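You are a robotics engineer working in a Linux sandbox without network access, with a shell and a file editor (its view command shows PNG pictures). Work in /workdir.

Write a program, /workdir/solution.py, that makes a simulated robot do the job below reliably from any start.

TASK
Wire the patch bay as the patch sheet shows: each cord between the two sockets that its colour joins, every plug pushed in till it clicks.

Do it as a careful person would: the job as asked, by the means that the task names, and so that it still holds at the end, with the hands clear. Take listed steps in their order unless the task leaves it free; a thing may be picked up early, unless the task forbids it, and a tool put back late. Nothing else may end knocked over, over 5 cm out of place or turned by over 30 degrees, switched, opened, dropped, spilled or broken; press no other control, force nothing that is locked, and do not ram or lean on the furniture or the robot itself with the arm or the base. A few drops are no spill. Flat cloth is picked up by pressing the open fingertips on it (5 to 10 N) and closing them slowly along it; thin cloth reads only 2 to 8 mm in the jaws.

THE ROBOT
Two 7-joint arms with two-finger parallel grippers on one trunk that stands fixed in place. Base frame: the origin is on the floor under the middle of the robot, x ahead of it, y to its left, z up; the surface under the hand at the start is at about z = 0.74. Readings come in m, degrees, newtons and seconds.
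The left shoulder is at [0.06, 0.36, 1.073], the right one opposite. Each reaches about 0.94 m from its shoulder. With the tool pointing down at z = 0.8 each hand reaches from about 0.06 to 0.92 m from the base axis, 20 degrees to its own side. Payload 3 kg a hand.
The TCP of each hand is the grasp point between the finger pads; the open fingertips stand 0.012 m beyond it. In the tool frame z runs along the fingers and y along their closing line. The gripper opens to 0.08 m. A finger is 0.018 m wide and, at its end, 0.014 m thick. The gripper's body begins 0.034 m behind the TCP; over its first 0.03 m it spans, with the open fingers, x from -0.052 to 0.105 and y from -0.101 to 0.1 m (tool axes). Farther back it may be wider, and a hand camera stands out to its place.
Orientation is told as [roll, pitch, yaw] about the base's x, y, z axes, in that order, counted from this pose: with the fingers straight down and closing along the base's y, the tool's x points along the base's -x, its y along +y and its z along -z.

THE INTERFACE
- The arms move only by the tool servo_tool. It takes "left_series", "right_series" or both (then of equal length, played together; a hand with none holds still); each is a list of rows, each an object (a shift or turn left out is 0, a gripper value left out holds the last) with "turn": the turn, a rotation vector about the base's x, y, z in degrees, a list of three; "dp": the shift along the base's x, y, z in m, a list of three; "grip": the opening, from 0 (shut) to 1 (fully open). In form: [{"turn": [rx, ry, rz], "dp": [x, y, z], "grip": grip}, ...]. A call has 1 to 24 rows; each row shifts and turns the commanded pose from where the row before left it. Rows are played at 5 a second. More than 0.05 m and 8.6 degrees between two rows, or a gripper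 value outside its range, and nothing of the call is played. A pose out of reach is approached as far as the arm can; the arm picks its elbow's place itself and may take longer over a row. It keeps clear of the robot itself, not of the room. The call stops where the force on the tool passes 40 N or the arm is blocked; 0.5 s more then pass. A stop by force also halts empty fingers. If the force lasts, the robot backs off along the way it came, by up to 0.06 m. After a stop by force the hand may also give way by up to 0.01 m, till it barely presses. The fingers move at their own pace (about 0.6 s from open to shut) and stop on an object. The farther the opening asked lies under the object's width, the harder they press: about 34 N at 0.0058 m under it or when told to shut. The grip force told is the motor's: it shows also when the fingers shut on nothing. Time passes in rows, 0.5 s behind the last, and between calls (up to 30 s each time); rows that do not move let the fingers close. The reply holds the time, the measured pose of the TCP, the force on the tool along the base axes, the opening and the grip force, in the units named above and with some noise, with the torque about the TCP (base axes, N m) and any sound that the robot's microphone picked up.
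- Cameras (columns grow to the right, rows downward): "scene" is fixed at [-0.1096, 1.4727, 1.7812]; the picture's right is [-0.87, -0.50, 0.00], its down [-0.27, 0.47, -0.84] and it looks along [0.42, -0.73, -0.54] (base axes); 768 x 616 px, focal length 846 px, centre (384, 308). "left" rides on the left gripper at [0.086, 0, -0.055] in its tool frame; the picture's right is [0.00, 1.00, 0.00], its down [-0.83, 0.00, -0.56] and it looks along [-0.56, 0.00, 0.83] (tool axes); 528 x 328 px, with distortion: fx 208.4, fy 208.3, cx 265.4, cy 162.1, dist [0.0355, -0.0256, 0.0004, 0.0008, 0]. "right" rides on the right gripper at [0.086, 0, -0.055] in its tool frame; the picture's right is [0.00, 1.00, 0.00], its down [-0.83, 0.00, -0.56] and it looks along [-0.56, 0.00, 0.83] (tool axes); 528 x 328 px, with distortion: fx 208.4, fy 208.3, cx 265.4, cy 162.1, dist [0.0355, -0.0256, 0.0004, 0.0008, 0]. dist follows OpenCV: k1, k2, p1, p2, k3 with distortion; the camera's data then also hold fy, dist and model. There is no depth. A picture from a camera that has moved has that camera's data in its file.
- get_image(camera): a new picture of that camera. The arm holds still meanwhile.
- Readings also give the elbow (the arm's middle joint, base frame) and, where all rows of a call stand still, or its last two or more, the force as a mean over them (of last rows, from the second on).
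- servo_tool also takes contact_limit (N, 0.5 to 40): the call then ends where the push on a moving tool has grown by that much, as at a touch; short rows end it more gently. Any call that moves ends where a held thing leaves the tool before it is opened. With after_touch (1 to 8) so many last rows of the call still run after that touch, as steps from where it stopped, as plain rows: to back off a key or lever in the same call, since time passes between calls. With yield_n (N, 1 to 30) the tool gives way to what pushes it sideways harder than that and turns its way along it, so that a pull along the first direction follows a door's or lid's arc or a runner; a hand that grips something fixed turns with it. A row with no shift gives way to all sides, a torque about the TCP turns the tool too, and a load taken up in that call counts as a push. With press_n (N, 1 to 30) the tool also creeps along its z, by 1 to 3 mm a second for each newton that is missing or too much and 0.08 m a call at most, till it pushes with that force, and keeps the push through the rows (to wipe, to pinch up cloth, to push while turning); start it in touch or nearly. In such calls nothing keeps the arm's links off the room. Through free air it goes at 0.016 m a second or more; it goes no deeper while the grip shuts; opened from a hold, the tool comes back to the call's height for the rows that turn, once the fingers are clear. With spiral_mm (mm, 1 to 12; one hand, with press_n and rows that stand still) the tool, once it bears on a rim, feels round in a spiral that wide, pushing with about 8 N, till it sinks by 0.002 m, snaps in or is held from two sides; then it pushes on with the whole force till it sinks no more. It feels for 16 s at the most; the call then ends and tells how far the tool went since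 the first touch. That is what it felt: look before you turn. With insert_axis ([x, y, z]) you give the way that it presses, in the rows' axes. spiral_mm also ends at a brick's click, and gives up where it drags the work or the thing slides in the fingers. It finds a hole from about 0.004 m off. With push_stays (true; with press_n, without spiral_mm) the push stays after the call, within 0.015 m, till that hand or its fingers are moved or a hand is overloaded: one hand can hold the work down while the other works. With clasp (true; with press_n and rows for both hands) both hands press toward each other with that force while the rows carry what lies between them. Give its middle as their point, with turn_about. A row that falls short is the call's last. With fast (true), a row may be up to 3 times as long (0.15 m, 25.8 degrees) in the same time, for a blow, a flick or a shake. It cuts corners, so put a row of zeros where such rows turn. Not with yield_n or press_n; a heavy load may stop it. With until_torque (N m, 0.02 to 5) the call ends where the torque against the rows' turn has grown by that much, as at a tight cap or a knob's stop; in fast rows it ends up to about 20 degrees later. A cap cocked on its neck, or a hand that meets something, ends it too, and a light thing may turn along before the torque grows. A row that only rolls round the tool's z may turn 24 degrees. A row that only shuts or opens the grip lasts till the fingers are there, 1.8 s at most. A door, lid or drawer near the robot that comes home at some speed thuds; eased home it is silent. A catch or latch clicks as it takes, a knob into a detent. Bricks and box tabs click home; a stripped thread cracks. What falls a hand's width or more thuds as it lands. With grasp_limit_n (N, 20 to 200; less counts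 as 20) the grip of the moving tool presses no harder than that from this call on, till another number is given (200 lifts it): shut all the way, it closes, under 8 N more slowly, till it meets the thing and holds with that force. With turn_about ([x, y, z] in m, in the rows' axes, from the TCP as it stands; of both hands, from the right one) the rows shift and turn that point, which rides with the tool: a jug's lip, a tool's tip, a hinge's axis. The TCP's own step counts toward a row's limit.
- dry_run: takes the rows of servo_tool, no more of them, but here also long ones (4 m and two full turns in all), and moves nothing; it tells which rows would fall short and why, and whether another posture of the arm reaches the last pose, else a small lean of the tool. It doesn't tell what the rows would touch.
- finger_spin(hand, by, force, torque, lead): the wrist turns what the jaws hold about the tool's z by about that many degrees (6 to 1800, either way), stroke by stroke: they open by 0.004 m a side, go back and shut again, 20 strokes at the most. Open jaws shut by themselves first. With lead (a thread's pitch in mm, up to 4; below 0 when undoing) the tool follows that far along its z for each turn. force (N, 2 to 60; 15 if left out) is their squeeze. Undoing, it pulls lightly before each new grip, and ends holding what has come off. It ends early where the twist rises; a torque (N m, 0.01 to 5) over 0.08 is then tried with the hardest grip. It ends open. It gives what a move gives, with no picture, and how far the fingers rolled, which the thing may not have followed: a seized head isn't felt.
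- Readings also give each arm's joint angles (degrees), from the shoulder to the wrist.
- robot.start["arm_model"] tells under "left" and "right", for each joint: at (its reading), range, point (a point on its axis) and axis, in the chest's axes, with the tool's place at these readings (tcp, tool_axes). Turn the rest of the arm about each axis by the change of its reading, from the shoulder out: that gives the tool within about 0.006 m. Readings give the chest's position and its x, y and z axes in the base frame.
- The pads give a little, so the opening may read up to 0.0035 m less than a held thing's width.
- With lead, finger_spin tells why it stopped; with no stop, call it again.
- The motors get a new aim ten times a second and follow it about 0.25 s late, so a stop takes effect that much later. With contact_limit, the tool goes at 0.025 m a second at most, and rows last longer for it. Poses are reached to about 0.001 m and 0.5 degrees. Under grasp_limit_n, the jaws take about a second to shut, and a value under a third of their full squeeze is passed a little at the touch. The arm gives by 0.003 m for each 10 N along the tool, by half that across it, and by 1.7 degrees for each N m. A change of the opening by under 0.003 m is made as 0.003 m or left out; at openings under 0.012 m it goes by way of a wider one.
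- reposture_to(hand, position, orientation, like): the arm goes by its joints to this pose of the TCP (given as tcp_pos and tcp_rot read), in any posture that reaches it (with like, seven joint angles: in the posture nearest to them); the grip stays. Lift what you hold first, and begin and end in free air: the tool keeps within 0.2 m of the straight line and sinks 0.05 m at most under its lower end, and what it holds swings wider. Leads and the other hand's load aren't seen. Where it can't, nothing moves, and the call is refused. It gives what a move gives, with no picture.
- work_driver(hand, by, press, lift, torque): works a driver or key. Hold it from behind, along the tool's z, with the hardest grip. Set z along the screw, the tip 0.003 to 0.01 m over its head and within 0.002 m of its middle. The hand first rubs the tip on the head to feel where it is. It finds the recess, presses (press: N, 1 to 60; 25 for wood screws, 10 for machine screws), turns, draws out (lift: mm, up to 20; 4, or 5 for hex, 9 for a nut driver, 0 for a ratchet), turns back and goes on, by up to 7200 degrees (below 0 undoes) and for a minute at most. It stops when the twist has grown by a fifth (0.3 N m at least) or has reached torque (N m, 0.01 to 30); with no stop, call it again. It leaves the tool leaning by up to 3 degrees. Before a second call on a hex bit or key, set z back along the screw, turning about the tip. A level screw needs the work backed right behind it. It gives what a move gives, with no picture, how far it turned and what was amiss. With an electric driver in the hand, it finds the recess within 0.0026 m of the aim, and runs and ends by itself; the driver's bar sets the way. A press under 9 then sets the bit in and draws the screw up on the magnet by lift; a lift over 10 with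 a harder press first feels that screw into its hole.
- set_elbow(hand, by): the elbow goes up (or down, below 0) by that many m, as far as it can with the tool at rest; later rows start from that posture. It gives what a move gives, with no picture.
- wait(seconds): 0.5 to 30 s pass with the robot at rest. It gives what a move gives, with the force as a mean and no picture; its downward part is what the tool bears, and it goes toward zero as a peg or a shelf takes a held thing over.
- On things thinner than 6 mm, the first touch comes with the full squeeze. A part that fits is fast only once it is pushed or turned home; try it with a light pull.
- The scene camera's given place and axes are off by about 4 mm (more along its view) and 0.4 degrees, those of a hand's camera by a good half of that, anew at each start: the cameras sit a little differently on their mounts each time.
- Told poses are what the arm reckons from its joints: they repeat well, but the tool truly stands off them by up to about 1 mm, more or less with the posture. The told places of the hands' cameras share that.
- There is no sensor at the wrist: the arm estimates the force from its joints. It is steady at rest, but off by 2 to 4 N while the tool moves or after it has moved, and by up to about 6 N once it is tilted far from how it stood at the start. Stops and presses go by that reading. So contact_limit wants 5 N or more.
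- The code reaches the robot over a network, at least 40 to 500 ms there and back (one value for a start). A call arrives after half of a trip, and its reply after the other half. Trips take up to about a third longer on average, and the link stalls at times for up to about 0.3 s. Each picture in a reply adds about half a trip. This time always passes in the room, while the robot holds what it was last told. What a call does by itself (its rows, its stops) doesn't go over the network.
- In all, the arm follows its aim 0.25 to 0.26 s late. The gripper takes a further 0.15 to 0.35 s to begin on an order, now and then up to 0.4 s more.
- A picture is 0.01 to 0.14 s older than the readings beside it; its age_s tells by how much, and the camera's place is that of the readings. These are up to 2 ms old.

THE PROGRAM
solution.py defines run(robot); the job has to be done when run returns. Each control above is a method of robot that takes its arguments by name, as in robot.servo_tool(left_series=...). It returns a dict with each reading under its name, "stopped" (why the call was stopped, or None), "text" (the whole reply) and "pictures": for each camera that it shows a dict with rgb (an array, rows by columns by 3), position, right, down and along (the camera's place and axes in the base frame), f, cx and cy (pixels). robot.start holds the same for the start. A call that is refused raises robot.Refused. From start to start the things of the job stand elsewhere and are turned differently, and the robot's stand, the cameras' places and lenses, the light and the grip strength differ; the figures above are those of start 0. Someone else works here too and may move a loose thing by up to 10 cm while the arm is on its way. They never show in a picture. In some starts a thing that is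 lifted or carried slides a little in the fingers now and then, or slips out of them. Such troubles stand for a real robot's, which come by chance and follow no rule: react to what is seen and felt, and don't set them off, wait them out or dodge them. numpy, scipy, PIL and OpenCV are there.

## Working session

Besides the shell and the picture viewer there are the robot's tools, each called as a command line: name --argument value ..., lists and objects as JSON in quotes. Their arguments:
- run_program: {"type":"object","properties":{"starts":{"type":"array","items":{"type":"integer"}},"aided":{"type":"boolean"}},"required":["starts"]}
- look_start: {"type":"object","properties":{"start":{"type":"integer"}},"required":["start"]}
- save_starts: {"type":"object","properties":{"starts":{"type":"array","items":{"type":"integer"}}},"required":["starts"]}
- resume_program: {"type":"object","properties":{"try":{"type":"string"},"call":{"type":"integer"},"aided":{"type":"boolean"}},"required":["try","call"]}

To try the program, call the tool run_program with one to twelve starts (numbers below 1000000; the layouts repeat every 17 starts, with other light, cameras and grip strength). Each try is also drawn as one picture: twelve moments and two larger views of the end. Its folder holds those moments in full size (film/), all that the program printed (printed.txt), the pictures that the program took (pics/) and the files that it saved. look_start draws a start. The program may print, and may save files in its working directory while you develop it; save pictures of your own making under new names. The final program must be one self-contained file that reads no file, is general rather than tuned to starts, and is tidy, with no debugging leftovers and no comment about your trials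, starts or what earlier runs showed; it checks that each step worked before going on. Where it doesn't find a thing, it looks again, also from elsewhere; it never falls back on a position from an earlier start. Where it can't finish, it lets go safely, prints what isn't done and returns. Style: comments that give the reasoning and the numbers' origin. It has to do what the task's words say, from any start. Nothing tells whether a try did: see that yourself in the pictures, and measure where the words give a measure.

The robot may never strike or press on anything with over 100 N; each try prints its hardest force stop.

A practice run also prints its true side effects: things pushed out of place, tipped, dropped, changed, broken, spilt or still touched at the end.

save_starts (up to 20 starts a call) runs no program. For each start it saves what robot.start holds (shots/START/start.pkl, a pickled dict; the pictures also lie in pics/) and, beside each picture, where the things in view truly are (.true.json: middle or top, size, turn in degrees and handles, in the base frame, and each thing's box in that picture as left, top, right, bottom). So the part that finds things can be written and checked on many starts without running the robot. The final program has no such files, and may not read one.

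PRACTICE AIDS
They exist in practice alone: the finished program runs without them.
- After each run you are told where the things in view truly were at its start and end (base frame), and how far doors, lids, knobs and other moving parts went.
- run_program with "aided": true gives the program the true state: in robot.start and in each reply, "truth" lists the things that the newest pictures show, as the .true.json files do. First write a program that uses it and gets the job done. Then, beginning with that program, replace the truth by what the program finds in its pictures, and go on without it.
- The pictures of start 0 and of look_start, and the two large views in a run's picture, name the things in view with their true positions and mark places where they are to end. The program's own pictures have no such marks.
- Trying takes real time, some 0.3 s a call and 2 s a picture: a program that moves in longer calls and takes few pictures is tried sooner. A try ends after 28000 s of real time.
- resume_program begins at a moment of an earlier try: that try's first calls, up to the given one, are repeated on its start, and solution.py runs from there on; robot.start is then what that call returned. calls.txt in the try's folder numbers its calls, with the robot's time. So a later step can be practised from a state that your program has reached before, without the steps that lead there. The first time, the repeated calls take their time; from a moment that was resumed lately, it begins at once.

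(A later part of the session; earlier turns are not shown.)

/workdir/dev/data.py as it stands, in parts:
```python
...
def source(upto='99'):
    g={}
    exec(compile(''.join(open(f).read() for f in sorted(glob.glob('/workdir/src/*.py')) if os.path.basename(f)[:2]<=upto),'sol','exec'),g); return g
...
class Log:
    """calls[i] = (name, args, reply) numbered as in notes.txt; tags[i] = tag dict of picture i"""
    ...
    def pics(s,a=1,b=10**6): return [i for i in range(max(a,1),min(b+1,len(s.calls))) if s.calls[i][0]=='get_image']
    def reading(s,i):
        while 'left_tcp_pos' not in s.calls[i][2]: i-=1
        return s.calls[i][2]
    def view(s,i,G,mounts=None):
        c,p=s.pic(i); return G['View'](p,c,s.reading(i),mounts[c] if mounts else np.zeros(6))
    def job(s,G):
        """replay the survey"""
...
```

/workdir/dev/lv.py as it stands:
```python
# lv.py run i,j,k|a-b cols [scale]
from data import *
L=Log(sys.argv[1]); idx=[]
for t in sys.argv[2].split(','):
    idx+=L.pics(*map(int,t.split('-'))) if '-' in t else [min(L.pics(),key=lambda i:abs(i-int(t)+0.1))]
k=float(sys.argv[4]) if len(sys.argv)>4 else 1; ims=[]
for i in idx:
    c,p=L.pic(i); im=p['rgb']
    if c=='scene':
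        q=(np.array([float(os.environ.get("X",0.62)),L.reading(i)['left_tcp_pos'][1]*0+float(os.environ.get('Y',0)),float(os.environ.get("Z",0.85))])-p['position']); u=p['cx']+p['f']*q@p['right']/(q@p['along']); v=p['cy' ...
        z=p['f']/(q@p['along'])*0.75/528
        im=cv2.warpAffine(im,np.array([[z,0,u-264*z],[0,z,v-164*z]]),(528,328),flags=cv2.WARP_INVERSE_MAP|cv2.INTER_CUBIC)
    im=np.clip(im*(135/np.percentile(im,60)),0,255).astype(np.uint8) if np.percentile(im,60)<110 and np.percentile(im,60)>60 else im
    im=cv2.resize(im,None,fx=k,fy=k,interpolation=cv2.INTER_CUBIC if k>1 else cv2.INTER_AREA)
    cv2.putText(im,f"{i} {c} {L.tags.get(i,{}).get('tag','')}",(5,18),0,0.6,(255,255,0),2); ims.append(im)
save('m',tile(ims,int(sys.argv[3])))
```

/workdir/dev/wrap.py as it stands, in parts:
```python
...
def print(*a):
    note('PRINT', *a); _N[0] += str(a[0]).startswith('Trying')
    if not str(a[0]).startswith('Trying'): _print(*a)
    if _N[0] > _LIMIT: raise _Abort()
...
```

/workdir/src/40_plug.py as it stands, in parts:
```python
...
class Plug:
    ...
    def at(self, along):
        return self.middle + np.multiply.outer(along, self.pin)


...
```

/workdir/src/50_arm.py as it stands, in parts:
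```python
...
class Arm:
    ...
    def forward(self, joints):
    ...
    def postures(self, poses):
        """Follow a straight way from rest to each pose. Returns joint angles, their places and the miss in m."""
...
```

View /workdir/v/m.png

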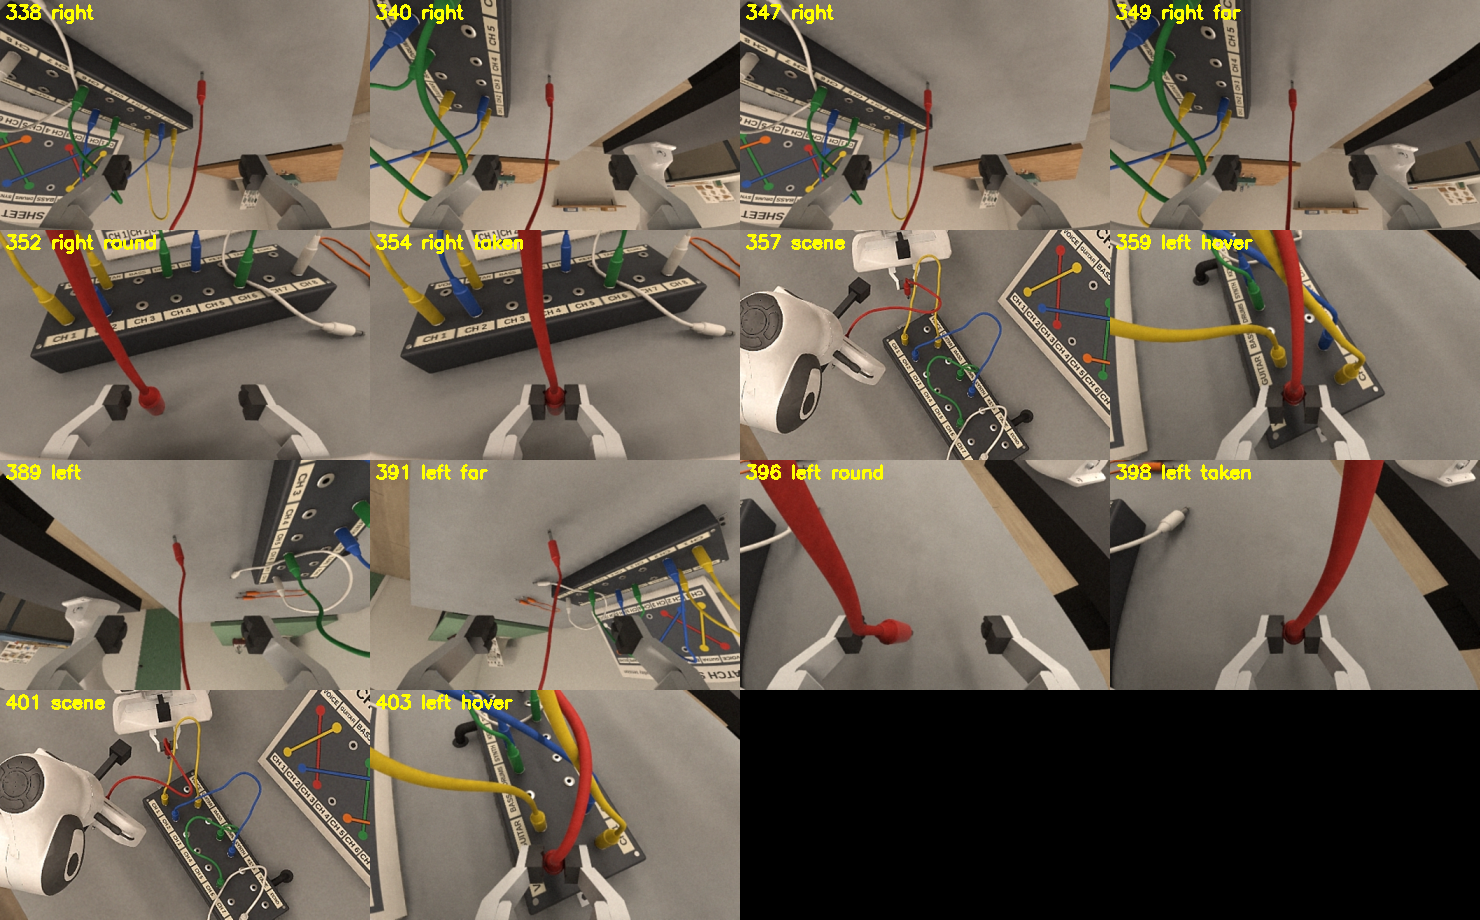

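```bash
cd /workdir && cat > dev/t2.py <<'E'
from data import *
G=source(); G['note']=lambda *a:None
L=Log(sys.argv[1]); hand=sys.argv[2]; arm=G['Arm'](L.calls[0][2],hand)
for i in range(int(sys.argv[3]),int(sys.argv[4])+1):
    n,k,r=L.calls[i]
    if n=='get_image' or (n=='servo_tool' and hand+'_series' not in k): continue
    p=G['as_pose'](hand,*G['tool_pose'](r,hand)); q=np.array(r[hand+'_joint angles']); pts=arm.forward(q[None])[0][0]; m=arm.postures(p[None])[0][0]
    print(i,n[:3],np.round(p[:3],3),np.round(p[3:]),'q',np.round(q).astype(int),'model',np.round(m).astype(int),'wrist',np.round(pts[4],2),'F',r[hand+'_wrist_force'],(r['stopped'] or '')[:40])
if len(sys.argv)>5: print(arm.low,arm.high)
E
python dev/t2.py 016_start13 right 255 263 x; python dev/t2.py 016_start13 left 457 500;  python dev/t2.py 016_start3 right 414 425
```

```text
256 ser [ 0.413 -0.258  1.028] [173. -13.   0.] q [  29  -22  -15  146    0   68 -157] model [  32  -22  -18  146   -2   68 -156] wrist [ 0.38 -0.29  1.25] F [-0.7, 1.9, 1.5] 
257 ser [ 0.392 -0.241  0.81 ] [217. -24.   0.] q [  36   12  -13  148   -5   44 -190] model [  23   11   -1  148   -9   44 -188] wrist [ 0.39 -0.22  1.03] F [-0.1, 1.3, 1.3] 
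259 ser [ 0.391 -0.24   0.78 ] [217. -24.   0.] q [  35   17  -12  148   -4   39 -191] model [  20   17    1  148  -11   39 -186] wrist [ 0.39 -0.22  1.  ] F [0.4, 0.6, 1.3] 
260 ser [ 0.39  -0.24   0.755] [217. -24.   0.] q [  34   22  -11  147   -3   35 -191] model [  19   21    2  147  -13   36 -184] wrist [ 0.38 -0.22  0.98] F [0.3, 0.3, 2.7] stopped in row 5 (right hand): the force
261 ser [ 0.39  -0.24   0.755] [217. -24.   0.] q [  34   22  -11  147   -3   35 -191] model [  19   21    2  147  -13   36 -184] wrist [ 0.38 -0.22  0.98] F [0.4, 0.4, 2.4] 
263 ser [ 0.391 -0.24   0.814] [217. -24.   0.] q [  34   11  -12  149   -6   44 -190] model [  23   10   -1  149   -9   44 -188] wrist [ 0.39 -0.22  1.04] F [-1.1, 0.6, -0.8] 
[-164.  -99. -164.    6. -164.  -33. -209.] [164.  99. 164. 174. 164. 179. 119.]
458 ser [0.375 0.037 0.814] [-171.   63.   -7.] q [ 95  27 -31 142 -85  50 -21] model [ 41  25  22 142 -96  70 -21] wrist [0.23 0.02 0.98] F [-1.4, 1.0, 1.6] 
459 ser [0.447 0.056 0.808] [-172.   63.   -7.] q [ 89  32 -35 137 -94  43 -20] model [  38   27   15  138 -105   64  -23] wrist [0.3  0.04 0.98] F [-2.8, 1.0, 1.6] 
461 ser [0.447 0.056 0.807] [-172.   63.   -7.] q [ 89  32 -35 137 -94  43 -20] model [  38   27   15  138 -104   64  -23] wrist [0.3  0.04 0.98] F [-2.9, 0.8, 1.7] 
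463 ser [0.42  0.2   1.069] [-200.   20.   -0.] q [  74  -54  -48  156  -53   56 -138] model [  40  -39  -17  160  -20   39 -162] wrist [0.32 0.3  1.24] F [0.3, 0.0, -0.1] 
464 ser [0.452 0.021 1.01 ] [-200.   20.    0.] q [ 104  -15  -64  141  -39   32 -130] model [  32   -7    9  143  -13   26 -148] wrist [0.36 0.13 1.19] F [1.4, 0.1, 0.3] 
466 ser [0.452 0.102 0.959] [-200.   20.    0.] q [  95  -18  -66  151  -51   24 -128] model [  32   -8    1  154  -16   15 -153] wrist [0.36 0.21 1.14] F [-0.2, 0.1, 0.3] 
476 rep [0.452 0.101 0.96 ] [-200.   20.    0.] q [  95  -18  -66  151  -51   24 -128] model [  32   -8    1  154  -16   15 -153] wrist [0.36 0.21 1.14] F [0.0, 0.2, -0.9] 
477 ser [0.478 0.129 0.854] [-180.   68.   -0.] q [  87   20  -45  149 -134   47   -2] model [  24   14   15  152 -136   59  -14] wrist [0.32 0.13 1.01] F [-1.2, 0.7, 1.4] 
479 ser [0.579 0.128 0.853] [-180.   68.   -0.] q [  75   31  -43  133 -140   37    2] model [  24   22    6  136 -142   51  -17] wrist [0.42 0.12 1.01] F [-1.1, 0.7, 2.0] 
481 ser [0.579 0.128 0.852] [-179.   68.    1.] q [  75   31  -43  133 -142   37    4] model [  24   22    6  136 -143   51  -16] wrist [0.42 0.12 1.01] F [-1.1, 0.2, 1.5] 
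482 ser [0.578 0.129 0.851] [-180.   68.   -0.] q [  75   31  -43  133 -141   38    3] model [  24   22    6  136 -143   51  -16] wrist [0.42 0.12 1.01] F [-0.4, 0.6, 1.6] 
483 ser [0.579 0.128 0.851] [-180.   68.   -0.] q [  75   32  -43  133 -140   37    3] model [  24   22    6  136 -142   51  -16] wrist [0.42 0.12 1.01] F [-0.4, 0.6, 1.7] 
484 ser [0.579 0.128 0.826] [-180.   68.   -1.] q [  73   36  -40  132 -140   39    5] model [  26   26    5  135 -143   53  -14] wrist [0.42 0.12 0.98] F [-1.4, 3.3, 7.9] 
485 ser [0.577 0.13  0.824] [-174.   69.    4.] q [  72   35  -39  132 -139   41    6] model [  26   27    5  135 -143   55  -12] wrist [0.42 0.12 0.98] F [-0.6, -0.3, 0.4] stopped in row 2 (left hand): it sank an
486 ser [0.577 0.13  0.824] [-174.   69.    4.] q [  72   35  -39  132 -139   41    6] model [  26   27    5  135 -142   55  -12] wrist [0.42 0.12 0.98] F [-1.8, 0.6, 1.0] 
487 ser [0.578 0.128 0.826] [-180.   46.    0.] q [  63   33  -38  122 -144   10   -1] model [  19   25    5  127 -131   24  -31] wrist [0.49 0.13 1.03] F [-1.3, 1.2, 1.1] 
488 ser [0.578 0.128 0.826] [-180.   46.    0.] q [  63   33  -38  122 -144   10   -1] model [  19   25    5  127 -131   24  -31] wrist [0.49 0.13 1.03] F [-1.1, 0.9, 1.3] 
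490 ser [0.579 0.13  0.825] [-178.   46.    2.] q [  61   32  -36  122 -144   10    0] model [  19   25    5  127 -132   23  -29] wrist [0.49 0.14 1.03] F [-1.1, 0.0, 2.1] stopped in row 2 (left hand): it sank an
491 ser [0.578 0.128 0.815] [-181.   46.   -1.] q [  61   34  -36  122 -141   11   -4] model [  20   27    4  127 -130   25  -32] wrist [0.49 0.13 1.02] F [-1.9, 1.6, 2.7] stopped in row 2 (left hand): it sank an
492 ser [0.578 0.128 0.814] [-181.   46.   -1.] q [  61   34  -36  121 -141   11   -4] model [  20   27    4  127 -131   25  -31] wrist [0.49 0.13 1.02] F [-0.8, 0.4, 1.3] 
493 ser [0.473 0.127 0.879] [-180.   23.   -1.] q [  91   37  -70  128 -125  -27  -17] model [ 15   6   9 148 -65  12 -93] wrist [0.47 0.15 1.1 ] F [0.6, 0.1, -0.1] 
494 ser [0.473 0.126 0.972] [-181.   23.   -0.] q [  94   22  -68  119 -164  -33   18] model [  23   -9    7  152  -31   20 -124] wrist [0.47 0.1  1.19] F [0.1, 0.1, 0.1] 
495 ser [0.472 0.128 0.972] [-180.   23.   -0.] q [  94   22  -69  119 -164  -33   19] model [  22  -10    7  152  -31   20 -123] wrist [0.47 0.1  1.19] F [-0.1, 0.2, -0.1] 
496 ser [0.466 0.145 0.981] [-173.   25.    1.] q [ 102   23  -77  122 -165  -32   26] model [  22  -13    6  154  -34   22 -115] wrist [0.46 0.11 1.2 ] F [0.1, 0.7, 0.2] 
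497 ser [0.466 0.145 0.981] [-173.   25.    1.] q [ 102   23  -77  122 -165  -33   26] model [  22  -13    6  154  -34   22 -115] wrist [0.46 0.11 1.2 ] F [0.1, 0.4, 0.2] 
498 ser [0.459 0.166 0.99 ] [-163.   26.    3.] q [ 110   24  -86  125 -164  -33   33] model [  21  -17    6  156  -36   23 -106] wrist [0.45 0.12 1.21] F [0.0, 0.8, 0.0] 
499 ser [0.454 0.174 0.994] [-160.   26.    4.] q [ 113   24  -90  126 -164  -33   35] model [  21  -19    5  158  -36   24 -104] wrist [0.44 0.13 1.21] F [-1.2, 0.7, 0.3] 
500 ser [0.45  0.188 0.998] [-154.   27.    6.] q [ 116   26  -95  128 -163  -33   38] model [ 20 -22   5 159 -37  25 -98] wrist [0.44 0.14 1.22] F [-0.4, -0.1, 0.3] 
414 rep [ 0.551 -0.007  0.96 ] [200.  20.  -0.] q [  58   12  -22  128   -3   21 -160] model [  14   12   21  128  -24   23 -145] wrist [ 0.42 -0.09  1.13] F [-1.4, -0.9, -0.4] 
415 ser [0.579 0.    0.854] [187.  68.  -1.] q [ 102   75  -59  130   20  -32 -118] model [  33   29    8  124 -137   48  -23] wrist [ 0.38 -0.1   0.89] F [-0.4, -0.8, -2.6] 
417 ser [0.679 0.014 0.854] [188.  68.   1.] q [  86   78  -60  111   13  -27 -118] model [  33   40    1  104 -136   38  -27] wrist [ 0.48 -0.09  0.89] F [-1.1, -2.0, -2.1] 
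419 ser [0.678 0.013 0.852] [188.  68.   0.] q [  87   79  -60  112   14  -28 -117] model [  33   40    1  104 -137   39  -26] wrist [ 0.48 -0.09  0.89] F [0.1, -2.0, -2.4] 
420 ser [0.679 0.014 0.851] [187.  68.  -0.] q [  87   79  -60  111   14  -28 -117] model [  33   40    1  104 -137   38  -26] wrist [ 0.48 -0.09  0.89] F [-0.8, -1.1, -2.5] 
421 ser [0.679 0.014 0.853] [187.  68.  -0.] q [  87   78  -60  111   14  -28 -117] model [  33   40    1  104 -137   38  -26] wrist [ 0.48 -0.09  0.89] F [0.1, -1.6, -1.8] 
422 ser [0.678 0.014 0.827] [188.  68.   0.] q [  86   82  -59  109   15  -28 -116] model [  35   43    0  103 -138   39  -24] wrist [ 0.48 -0.09  0.87] F [-1.3, -0.8, 3.5] 
423 ser [0.678 0.014 0.819] [188.  68.   1.] q [  86   84  -59  109   16  -28 -115] model [  36   44   -1  102 -138   40  -23] wrist [ 0.48 -0.09  0.86] F [1.3, -3.8, -11.2] stopped in row 2 (right hand): the arm w
424 ser [0.678 0.015 0.82 ] [189.  68.   1.] q [  86   84  -60  108   16  -28 -115] model [  36   44   -1  102 -139   40  -23] wrist [ 0.49 -0.09  0.86] F [-0.5, -1.8, -3.1] 
425 ser [0.679 0.012 0.825] [187.  46.   0.] q [  68   55  -42  109  -12  -13 -122] model [  27   43    2   97 -106   17  -59] wrist [ 0.51 -0.08  0.94] F [-1.1, -1.1, -1.8] 
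```

```bash
cd /workdir && cat > dev/k1.py <<'E'
from data import *
G=source(); tp=G['tool_pose']
cases=[]
for run in ['016_start3','016_start13','016_start11','016_start0']:
    L=Log(run); arms={h:G['Arm'](L.calls[0][2],h) for h in G['SIDE']}
    for i in range(1,len(L.calls)):
        n,k,r=L.calls[i]
        if n!='servo_tool' or r['stopped'] or 'press_n' in k or 'contact_limit' in k: continue
        b=L.reading(i-1)
        for h in arms:
            rows=k.get(h+'_series')
            if not rows or 'dp' not in rows[0]: continue
            q0=np.array(b[h+'_joint angles']); q1=np.array(r[h+'_joint angles'])
            if np.abs(q1-q0).max()<10: continue
            cases.append((run,i,h,arms[h],q0,q1,np.array([x['dp']+x['turn'] for x in rows])))
print(len(cases))
pickle.dump([(c[0],c[1],c[2],dict(c[3].__dict__),*c[4:]) for c in cases],open('dev/kin.pkl','wb'))
# null-space residual of a plain pseudo-inverse
def sim(arm,q,rows,W,gain,pref,sub=2):
    q=q.copy(); _,_,p,T=arm.forward(q[None]); p=p[0].copy(); T=T[0]
    for row in rows:
        for s in range(sub):
            p=p+row[:3]/sub; T=Rotation.from_rotvec(np.radians(row[3:])/sub).as_matrix()@T
            for it in range(2):
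                pts,ax,t,R=[x[0] for x in arm.forward(q[None])]
                e=np.r_[p-t,.3*Rotation.from_matrix(T@R.T).as_rotvec()]; J=np.c_[np.cross(ax,t-pts),.3*ax].T
                Ji=(J*W).T@np.linalg.inv((J*W)@J.T+1e-5*np.eye(6)); pull=gain*np.radians(pref-q)*(it==0)
                q=np.clip(q+np.degrees(pull+Ji@(e-J@pull)),arm.low,arm.high)
    return q
rng=np.random.default_rng(0); sub=[cases[i] for i in rng.choice(len(cases),70,replace=False)]
for gain in (0,0.005,0.02):
    err=np.array([sim(c[3],c[4],c[6],np.ones(7),gain,G['REST'])-c[5] for c in sub]); m=np.abs(err).max(1)
    print(gain,np.percentile(m,[25,50,75,90]))
    if gain==0:
        for c,e in list(zip(sub,err))[:25]: print(c[1],c[2],len(c[6]),c[4].round().astype(int),c[5].round().astype(int),e.round().astype(int))
E
python dev/k1.py
```

```text
658
0 [0.4887 1.0752 1.7516 4.0197]
135 right 4 [-13   0  62 153  11   2 -11] [ -6 -16  55 146  29  28 -23] [-2 -4  0 -4  0 10  0]
61 left 11 [-17  67  50  91  19  46  66] [-15  41  38 103   8  45  79] [-1  0  1  0 -1  0  1]
339 right 6 [-14  10  49 147 -91  29 -53] [   8  -21   30  150  -15   31 -120] [-1  0  1  0  0  0  0]
166 left 8 [ 40  -2  10 155  23   2 -24] [  34    7   -1  133   40   38 -104] [ 1  0 -2  0  1  0  0]
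443 right 4 [ 42  11  24 136  37   9 -58] [ 22  40  46 133  44 -16 -79] [ 0  1  1 -1  3  0 -3]
271 left 24 [ 48 -19  -2 173  30   2 -34] [-11  -7  25 162  55  36  46] [-2  0  2  0  0  0  0]
355 left 24 [ 26  -8  32 161  33   2 -25] [-56 -31  88 154  81  54  47] [ 60  29 -61   3 -23 -26  11]
290 left 6 [-19  21  13 124  32  40  64] [-18   6  11 119  27  59  74] [-1  0  1  0  0  0  0]
92 left 12 [ 91  20 -65  97   0  62  54] [ 94 -10 -68 125  13  58  90] [-1  0  1  0  0  0  0]
116 left 9 [  71    5  -21  128  -16   31 -138] [  63   -3  -25  146  -25   19 -139] [ 2  0 -2  0  0  0  0]
260 right 3 [  7   2  10 132  -3  37   9] [ 14   7  12 125 -11  40  44] [0 0 0 0 0 1 0]
120 left 7 [  97  -21  -52  110  -12  105 -166] [  97  -20  -56  122  -12   91 -167] [0 0 0 0 0 0 0]
55 left 21 [ 55 -20 -24 174 -19   0   0] [ 72 -14 -70 174 -44  -9  -4] [-27  40  40 -45  99  82   2]
104 left 13 [ 54  44 -54  80  61  76  80] [ 40 -66 -47 138 -43  97  10] [ 2 -2 -1  0 -1  1  2]
400 left 19 [ 52  -4 -28 124  21  60  84] [ 11  60 -16  66  65  92  46] [-1  0  1  0 -1  0  0]
32 right 6 [  36   46   13   61  -10   74 -107] [  37   60   11   66  -11   56 -107] [-1  0  1  1 -1  0  1]
8 right 5 [-2 22 -3 93 -2 95 -5] [12 22  5 92  3 86 16] [ 0 -1  0  1  0 -1  0]
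43 right 14 [-13 -39 -16 142 -10  76 -23] [ 49  -8  -4 161  30   3 -34] [ 1  0 -1  0  1 -1 -1]
18 right 12 [-10 -39 -18 142 -11  76 -21] [ 19  28   3  84  -1  68 -48] [ 1  0 -1  0  0 -1  0]
294 right 2 [ 12  16   8 142  61  53  21] [  8  28  12 134  70  58  16] [ 2  0 -2  0  1  1  0]
477 left 9 [  95  -18  -66  151  -51   24 -128] [  87   20  -45  149 -134   47   -2] [0 0 0 0 0 0 0]
247 right 10 [ 7 46 11 93 42 63 48] [ 11  32   1 103  26  56  55] [0 0 0 0 0 0 0]
54 right 11 [  29  -22    4  130    2   62 -182] [  23    1    1  149   -6   10 -170] [-1  0  1  0 -1  1  1]
56 left 16 [ 72 -14 -70 174 -44  -9  -4] [ 136  -41 -122  133    6   51   31] [ 1  1 -1  0  2  0 -1]
123 right 11 [-18  57  38  94  31  57  56] [-14  36  27 104  16  53  67] [-1  0  1  0 -1  0  0]
0.005 [0.5631 1.4216 2.9776 8.6245]
0.02 [ 1.173   4.9611 10.7744 19.9133]
```

```bash
cd /workdir && cat > dev/k2.py <<'E'
from data import *
G=source()
for run in sys.argv[1:]:
    L=Log(run); last={}
    for i in range(1,len(L.calls)):
        n,k,r=L.calls[i]
        if n!='servo_tool': continue
        for h in G['SIDE']:
            if h+'_series' not in k: continue
            q=np.array(r[h+'_joint angles']); p=G['as_pose'](h,*G['tool_pose'](r,h))
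            bad=q[3]>169 or q[5]<-12 or abs(q[4])>155 or abs(q[0])>120 or abs(q[1])>80 or abs(q[2])>120
            if bad and (h not in last or np.abs(last[h]-p).max()>8): print(run[-2:],i,h[0],np.round(p[:3],2),np.round(p[3:]).astype(int),q.round().astype(int)); last[h]=p
E
python dev/k2.py 016_start3 016_start13 016_start11 016_start0
```

```text
t3 415 r [0.58 0.   0.85] [187  68  -1] [ 102   75  -59  130   20  -32 -118]
t3 425 r [0.68 0.01 0.83] [187  46   0] [  68   55  -42  109  -12  -13 -122]
t3 483 l [ 0.58 -0.06  0.85] [-188   68    0] [107  83 -67 124   5 -22 -98]
13 44 l [0.35 0.12 0.93] [-50 -25   0] [ 46 -19   2 172  37   2 -39]
13 56 l [0.45 0.14 0.83] [ 13  43 -22] [ 136  -41 -122  133    6   51   31]
13 123 l [0.34 0.23 0.87] [-20 -10   0] [-26 -31  73 172  73  26 -42]
13 185 l [0.39 0.37 1.2 ] [-207  -14    0] [-123   46  142  128  -26  106 -179]
13 200 l [0.41 0.19 1.09] [-204   13    0] [-111   47  142  153  -36   59 -149]
13 204 l [0.35 0.15 1.2 ] [-215  -14    0] [ -97   34  145  124  -14   99 -160]
13 217 l [0.42 0.2  1.07] [-200   20    0] [-116   47  140  157  -43   48 -144]
13 232 l [ 0.54 -0.02  0.85] [-158   66    0] [-92 -40 140 118 -74  42 -36]
13 241 l [ 0.47 -0.06  0.87] [-156   34   -3] [-94 -29 144 122 -32  34 -75]
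13 242 l [ 0.47 -0.06  1.03] [-156   25    0] [-88  -9 137 119 -24  50 -91]
13 243 l [0.36 0.55 1.15] [0 0 0] [-144   62  134  138  -40   93    7]
13 269 l [0.35 0.12 0.93] [-50 -25   0] [ 48 -19  -2 173  30   2 -34]
13 443 r [0.31 0.15 0.81] [ 87 -32  -1] [ 22  40  46 133  44 -16 -79]
13 493 l [0.47 0.13 0.88] [-180   23   -1] [  91   37  -70  128 -125  -27  -17]
13 498 l [0.46 0.17 0.99] [-163   26    3] [ 110   24  -86  125 -164  -33   33]
13 500 l [0.45 0.19 1.  ] [-154   27    6] [ 116   26  -95  128 -163  -33   38]
11 108 r [ 0.43 -0.06  0.81] [-100   47  -12] [-94 -35 123 142 106  70  42]
11 113 r [ 0.42 -0.15  1.07] [-70  20   0] [-69 -81  60 137  75 118  43]
11 356 l [0.44 0.01 0.8 ] [93 59  4] [-94 -42 127 139 122  78  34]
t0 54 l [0.47 0.17 1.07] [70 20  0] [ 132   31 -123  134   47   76   58]
t0 65 l [0.36 0.55 1.15] [0 0 0] [ 107   45 -149  141   22   80  -54]
```

```bash
cd /workdir && cat > dev/t3.py <<'E'
# t3.py run a b colours
from data import *
L=Log(sys.argv[1])
for i in range(int(sys.argv[2]),int(sys.argv[3])+1):
    n,k,r=L.calls[i]; rd=L.reading(i)
    hs=[h for h in('left','right') if h+'_series' in k]
    t=[f"{t['name'][0]}{t['name'].split()[-1][0]}{np.round(np.array(t['centre'])*1000).astype(int)}{t.get('tilt','')}" for t in r.get('truth',[]) if t['name'].split()[0] in sys.argv[4].split(',')]
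    print(i,n[:3],*[f"{h[0]}{np.round(np.array(rd[h+'_tcp_pos'])*1000).astype(int)} F{np.round(rd[h+'_wrist_force']).astype(int)}" for h in hs],*t,r.get('heard') or '')
E
python dev/t3.py 016_start11 150 162 blue,green; python dev/t3.py 016_start11 211 226 blue,green;  X=0.6 Y=-0.05 python dev/lv.py 016_start11 115,117,127,129,158,175,177,186,188,222,239,251 4 0.7
```

```text
150 get gc[641 -82 909] gp[ 582 -115  796]0 gp[638 -28 796]0 bc[613 -26 899] bp[638 -72 796]0 bp[540  56 795]21 
151 ser l[501  35 853] F[0 2 2] gc[631 -76 914] gp[ 582 -115  796]0 gp[638 -28 796]0 bc[556 -36 890] bp[638 -72 796]0 bp[498  39 772]29 
152 ser l[ 501   35 1031] F[1 1 0] gc[614 -52 914] gp[ 582 -115  796]0 gp[638 -28 796]0 bc[552 -19 961] bp[638 -72 796]0 bp[453  67 933]21 
153 ser l[ 360  551 1150] F[-1  1 -1] gc[623 -83 917] gp[ 582 -114  796]0 gp[638 -28 796]0 bc[628  45 830] bp[638 -71 796]1 bp[510 132 754]70 thud
154 rep gc[623 -83 917] gp[ 582 -114  796]0 gp[638 -28 796]0 bc[628  45 830] bp[638 -71 796]1 bp[510 132 754]70 
155 ser r[ 640 -216  854] F[-1 -1  0] gc[623 -83 917] gp[ 582 -114  796]0 gp[638 -28 796]0 bc[628  45 830] bp[638 -71 796]1 bp[510 132 754]70 
156 ser r[639 -76 815] F[-1  0  0] gc[613 -77 919] gp[ 582 -115  796]0 gp[638 -28 796]0 bc[627  45 830] bp[638 -71 796]1 bp[510 132 754]70 
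157 ser r[639 -76 815] F[0 1 0] gc[613 -76 919] gp[ 582 -115  796]0 gp[638 -28 796]0 bc[627  45 830] bp[637 -72 796]1 bp[510 132 754]70 
158 get gc[613 -76 919] gp[ 582 -115  796]0 gp[638 -28 796]0 bc[627  45 830] bp[637 -72 796]1 bp[510 132 754]70 
159 ser r[639 -76 854] F[ 2  0 -1] gc[610 -74 920] gp[ 582 -115  796]0 gp[638 -28 796]0 bc[623  47 846] bp[637 -72 835]1 bp[511 132 752]74 pop
160 ser r[ 634 -209  860] F[ 0 -3  0] gc[626 -98 914] gp[ 582 -115  798]1 gp[638 -29 796]1 bc[622 -34 845] bp[ 633 -208  840]9 bp[575 165 766]55 
161 ser r[ 484 -120 1201] F[-3 -1  1] gc[ 630 -102  911] gp[ 582 -115  798]1 gp[638 -29 796]1 bc[ 477  -51 1041] bp[ 491 -138 1193]80 bp[470 -33 825]6 
162 ser r[ 485 -125 1104] F[-2  0  2] gc[ 630 -102  911] gp[ 582 -115  798]1 gp[638 -29 796]1 bc[507 -39 965] bp[ 492 -143 1097]80 bp[494 -27 771]34 
211 ser l[590  60 854] F[-1  2  0] gc[634 -79 913] gp[ 582 -114  798]1 gp[638 -29 796]0 bc[644 -18 907] bp[638 -72 796]1 bp[582  57 833]20 
212 ser l[486  18 854] F[0 3 1] gc[634 -79 913] gp[ 582 -114  798]1 gp[638 -29 796]0 bc[594 -22 902] bp[638 -72 796]1 bp[478  15 834]21 
213 ser l[485  18 800] F[-1  2  1] gc[634 -79 913] gp[ 582 -114  798]1 gp[638 -29 796]0 bc[591 -22 877] bp[638 -72 796]1 bp[477  14 779]21 
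214 ser l[485  18 800] F[-1  2  1] gc[624 -68 916] gp[ 582 -114  798]1 gp[638 -29 796]0 bc[575 -19 886] bp[638 -72 796]1 bp[482  18 770]37 
215 ser l[382 -25 857] F[0 1 0] gc[625 -89 916] gp[ 582 -114  798]1 gp[638 -29 796]0 bc[530 -87 838] bp[638 -72 796]1 bp[448   7 747]90 
216 ser l[ 381  -25 1030] F[ 0  2 -1] gc[625 -89 916] gp[ 582 -114  798]1 gp[638 -29 796]0 bc[530 -87 838] bp[638 -72 796]1 bp[448   7 747]90 
217 ser l[ 359  550 1151] F[ 0 -1  1] gc[625 -89 916] gp[ 582 -114  798]1 gp[638 -29 796]0 bc[530 -87 838] bp[638 -72 796]1 bp[448   7 747]90 
218 ser r[ 640 -216  853] F[ 2 -3  2] gc[625 -89 916] gp[ 582 -114  798]1 gp[638 -29 796]0 bc[530 -87 838] bp[638 -72 796]1 bp[448   7 747]90 
219 ser r[638 -76 815] F[ 0 -4  2] gc[628 -88 916] gp[ 582 -114  798]0 gp[638 -29 796]0 bc[530 -87 838] bp[638 -72 796]1 bp[448   7 747]90 
220 ser r[640 -74 815] F[ 0 -4  1] gc[629 -87 916] gp[ 582 -114  798]0 gp[638 -29 796]0 bc[530 -87 838] bp[638 -72 796]1 bp[448   7 747]90 
221 ser r[639 -75 815] F[ 0 -4  1] gc[629 -87 916] gp[ 582 -114  798]0 gp[638 -29 796]0 bc[530 -88 838] bp[638 -72 796]1 bp[448   7 747]90 
222 get gc[629 -87 916] gp[ 582 -114  798]0 gp[638 -29 796]0 bc[530 -88 838] bp[638 -72 796]1 bp[448   7 747]90 
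223 ser r[640 -76 854] F[-1 -1  1] gc[623 -89 917] gp[ 582 -114  798]0 gp[638 -29 796]0 bc[528 -95 840] bp[639 -73 835]1 bp[448   7 747]90 pop
224 ser r[ 629 -196  862] F[ 0  3 -5] gc[ 621 -124  905] gp[ 583 -116  799]2 gp[638 -30 796]3 bc[ 531 -111  855] bp[ 629 -196  842]8 bp[453  10 747]90 
225 ser r[ 486 -126 1201] F[-3 -2  2] gc[ 679 -131  832] gp[706 -73 748]86 gp[638 -29 797]0 bc[ 452  -58 1052] bp[ 493 -143 1194]77 bp[443 -37 842]17 pop, thud, thud
226 ser r[ 485 -126 1104] F[-3 -2  1] gc[ 679 -131  832] gp[706 -73 748]86 gp[638 -29 797]0 bc[440 -67 963] bp[ 491 -144 1098]78 bp[448 -58 768]42 
```

View /workdir/v/m.png

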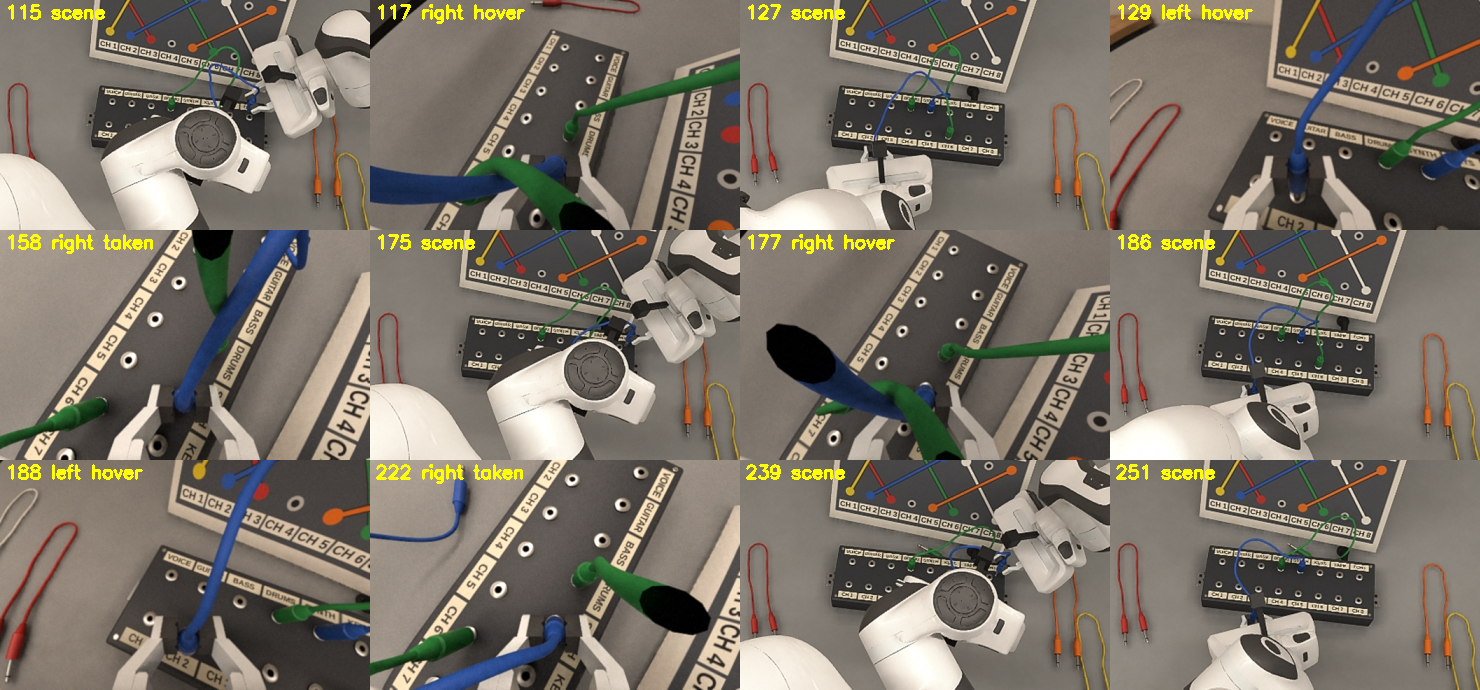

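```bash
cd /workdir && python dev/lv.py 016_start0 107,110,112,123 4 0.6 && cp v/m.png v/a.png && python dev/lv.py 016_start3 66,68,72,74 4 0.6 && cp v/m.png v/b.png && python dev/lv.py 016_start13 328,330,335,337 4 0.6 && cp v/m.png v/c.png && python dev/lv.py 016_start13 43,45,59,60 4 0.6 && python -c "
import cv2,numpy as np
cv2.imwrite('v/m.png',np.vstack([cv2.imread('v/%s.png'%n) for n in 'abcm']))"; for s in 0 3 11 13; do grep -h "true round\|true taken\| take " runs/016_start$s/notes.txt | grep -A2 " take " | grep -v "^--" | sed -E 's/^#([0-9]+) t[0-9]+ +/\1 /; s/true (round|taken)//; s/(\.[0-9])[0-9]+/\1/g' | tr '\n' ' ' | sed -E 's/ ([0-9]+ take)/\n\1/g'; echo; done
```

```text
47 take left [58.7 35.1 -21.9] -58 0.0 2.1 51  [1.0 -0.2 0.7] 27 27 53  [-6.2 -0.0 -2.8] 26 27
107 take left [-174.7 50.9 -11.9] -58 0.0 1.4 110  [1.1 0.6 0.1] 12 10 112  [-0.4 0.2 -3.4] 9 10 
46 take left [2.5 37.7 -36.1] -58 0.0 3.6 51  [0.1 0.3 0.6] 31 31 53  [-7.3 0.5 -1.1] 32 31
68 take right [168.4 38.4 4.5] -58 0.0 1.2
84 take right [154.9 40.7 -13.2] -58 0.0 1.1 89  [0.2 0.6 0.8] 20 19 91  [-2.5 0.6 -0.8] 19 20
145 take right [-31.3 49.4 16.9] -58 0.0 0.9 149  [1.9 0.9 0.1] 13 13 151  [-1.2 -0.4 0.9] 13 13
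205 take right [-49.6 51.1 13.6] -50 0.0 1.5 209  [1.0 0.3 0.6] 3 2 211  [0.2 0.0 -7.7] 8 9
281 take left [91.6 51.2 2.1] -50 0.0 1.3 331  [3.6 0.4 -0.2] 90 90
349 take right [157.5 69.2 -8.1] -68 0.0 1.0 352  [2.0 -0.9 0.1] 3 3 354  [1.0 0.7 1.3] 2 3
391 take left [85.2 62.9 11.3] -58 0.0 2.1 396  [-0.2 0.9 -0.5] 14 14 398  [3.3 -0.1 -0.3] 7 7
461 take left [-179.8 71.4 0.2] -68 0.0 1.7 465  [-0.1 -0.1 -0.3] 4 3 467  [-1.2 0.7 -1.0] 3 4 
46 take right [159.6 65.9 -5.9] -68 0.0 0.8 49  [2.7 -0.9 1.1] 3 3 51  [-1.1 -0.4 0.4] 4 3
106 take right [-99.8 47.4 -12.3] -58 0.0 1.2 110  [2.1 2.1 1.0] 12 13 112  [-3.7 -0.1 0.2] 13 13
167 take left [-139.1 46.5 13.7] -58 0.0 1.1 170  [8.0 4.9 -4.2] 13 14 172  [3.2 0.4 -5.2] 15 14
231 take left [-173.7 72.2 -9.5] -58 0.0 0.8 234  [0.6 -0.6 0.8] 15 15 236  [-0.4 -0.0 2.2] 17 15
292 take right [-51.2 59.0 10.4] -58 0.0 1.1 296  [1.7 1.1 0.4] 4 3 298  [2.4 0.3 3.7] 7 6
354 take left [93.5 59.0 4.1] -58 0.0 1.3 
54 take left [12.9 42.8 -21.9] -58 0.0 1.7 58  [0.1 0.8 0.9] 20 20 60  [-10.2 -0.3 -0.3] 22 21
113 take right [-44.0 51.8 19.5] -58 0.0 1.6 117  [2.6 0.7 1.8] 13 13 119  [-0.3 0.4 2.3] 13 13
133 take left [-156.3 40.1 12.2] -50 0.0 1.2 136  [0.3 -0.1 -1.0] 17 13 138  [-4.8 -0.1 -2.1] 14 13
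192 take right [-52.4 50.7 10.0] -50 0.0 1.1 197  [2.5 2.7 1.9] 3 2 199  [-0.0 0.8 4.1] 8 7
210 take right [-57.5 59.6 2.9] -58 0.0 0.6 214  [2.5 1.3 1.6] 2 2 216  [2.3 -0.1 3.1] 2 2
270 take left [80.3 51.1 6.9] -50 0.0 1.1 321  [6.8 0.5 0.1] 90 85
330 take right [170.8 67.7 6.3] -68 0.0 0.7
348 take right [157.2 68.5 -8.4] -68 0.0 0.8 351  [1.1 0.4 0.6] 3 3 353  [-0.0 0.1 0.9] 4 3
391 take left [63.8 65.4 3.8] -58 0.0 1.1 396  [-0.1 1.7 0.2] 12 12 398  [-1.1 -0.0 1.8] 9 8
457 take left [-172.1 62.7 -7.8] -68 0.0 0.9 460  [-0.1 0.4 -0.8] 6 6 462  [0.1 -0.2 0.0] 6 6 
```

View /workdir/v/m.png

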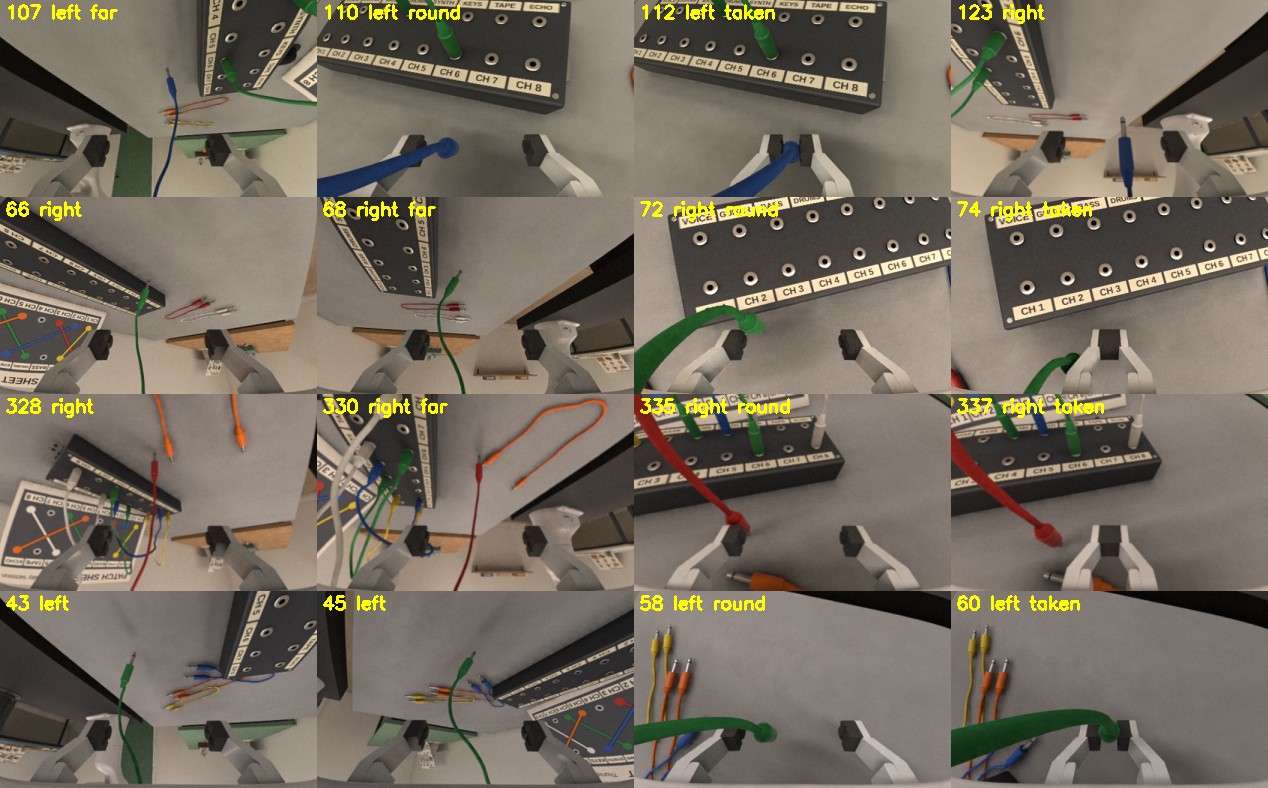

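```bash
cd /workdir && cat > dev/w3.py <<'E'
from data import *
G=source(); G['note']=lambda *a:None
jobs={}
for run,i,col in [('016_start3',340,'red'),('016_start13',45,'green'),('016_start13',330,'red'),('016_start11',167,'blue')]:
    L=Log(run); j=jobs.get(run) or jobs.setdefault(run,L.job(G))
    a=L.pics(i-4,i)[-2:]; vs=[L.view(k,G,j.rig.mounts) for k in a]
    for v in vs: G['add_evidence'](v,j.bay,j.sheet)
    tr=[[(np.array(t['centre']),t.get('tilt')) for t in L.calls[k][2]['truth'] if t['name']==col+' cord plug' and t['centre'][2]<1] for k in a]
    print(run,a,tr)
    print(' seeds',np.array(G['barrel_seeds'](vs,col)))
    for s in G['barrel_seeds'](vs,col): print('  showing',len(G['showing'](vs,col,s)))
    print(' plugs',[(p.at(.008),p.pin,round(p.score,2),np.round(p.debug,2)) for p in G['find_plugs'](vs,col)])
E
python dev/w3.py
```

```text
016_start3 [338, 340] [[(array([0.532, 0.015, 0.786]), 5)], [(array([0.57 , 0.002, 0.783]), 2)]]
 seeds [[0.561 0.055 0.763]]
  showing 2
 plugs []
016_start13 [43, 45] [[(array([0.367, 0.076, 0.805]), 21)], [(array([0.378, 0.061, 0.803]), 22)]]
 seeds [[0.3641 0.0844 0.827 ]
 [0.3586 0.0799 0.841 ]]
  showing 2
  showing 2
 plugs [(array([0.3665, 0.083 , 0.8096]), array([ 0.1985,  0.0322, -0.9796]), np.float64(0.4), array([0.55, 0.47]))]
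016_start13 [328, 330] [[(array([0.459, 0.09 , 0.782]), 2)], [(array([0.457, 0.096, 0.781]), 2)]]
 seeds [[0.4586 0.0895 0.799 ]]
  showing 2
 plugs [(array([0.4582, 0.0892, 0.7867]), array([-0.0134, -0.0395, -0.9991]), np.float64(0.6), array([0.78, 0.39]))]
016_start11 [165, 167] [[(array([ 0.469, -0.068,  0.789]), 13)], [(array([ 0.464, -0.069,  0.789]), 13)]]
 seeds [[ 0.4681 -0.0571  0.815 ]]
  showing 2
 plugs [(array([ 0.4657, -0.0609,  0.7951]), array([-0.0762, -0.2323, -0.9696]), np.float64(0.64), array([0.74, 0.67]))]
```

```bash
cd /workdir && cat > dev/t4.py <<'E'
# t4.py run... : when loose plugs moved although not in work
from data import *
import re
for run in sys.argv[1:]:
    L=Log(run); last={}; work={}
    for l in open(L.dir+'/notes.txt'):
        m=re.match(r'#(\d+) t\d+ pick (\w+)',l)
        if m: work[int(m[1])]=m[2]
    col=None; done=set()
    for i,(n,k,r) in enumerate(L.calls):
        if i in work: col=work[i]; done.add(col)
        for t in r.get('truth',[]):
            c=t['name'].split()[0]
            if t['name'].endswith('patch cord') and c not in done:
                p=np.array(t['centre'])
                if c in last and np.linalg.norm(p-last[c][1])>.03: print(run,last[c][0],'-',i,'working',col,'moved',c,last[c][1],p)
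                last[c]=(i,p)
E
python dev/t4.py 016_start0 016_start3 016_start11 016_start13; X=0.5 Y=-0.05 Z=0.8 python dev/lv.py 016_start13 250,252,254,258,262,268,270,279,306 3 0.8
```

```text
016_start13 263 - 264 working yellow moved orange [ 0.543 -0.116  0.745] [0.354 0.055 0.919]
016_start13 264 - 265 working yellow moved orange [0.354 0.055 0.919] [0.336 0.025 0.745]
```

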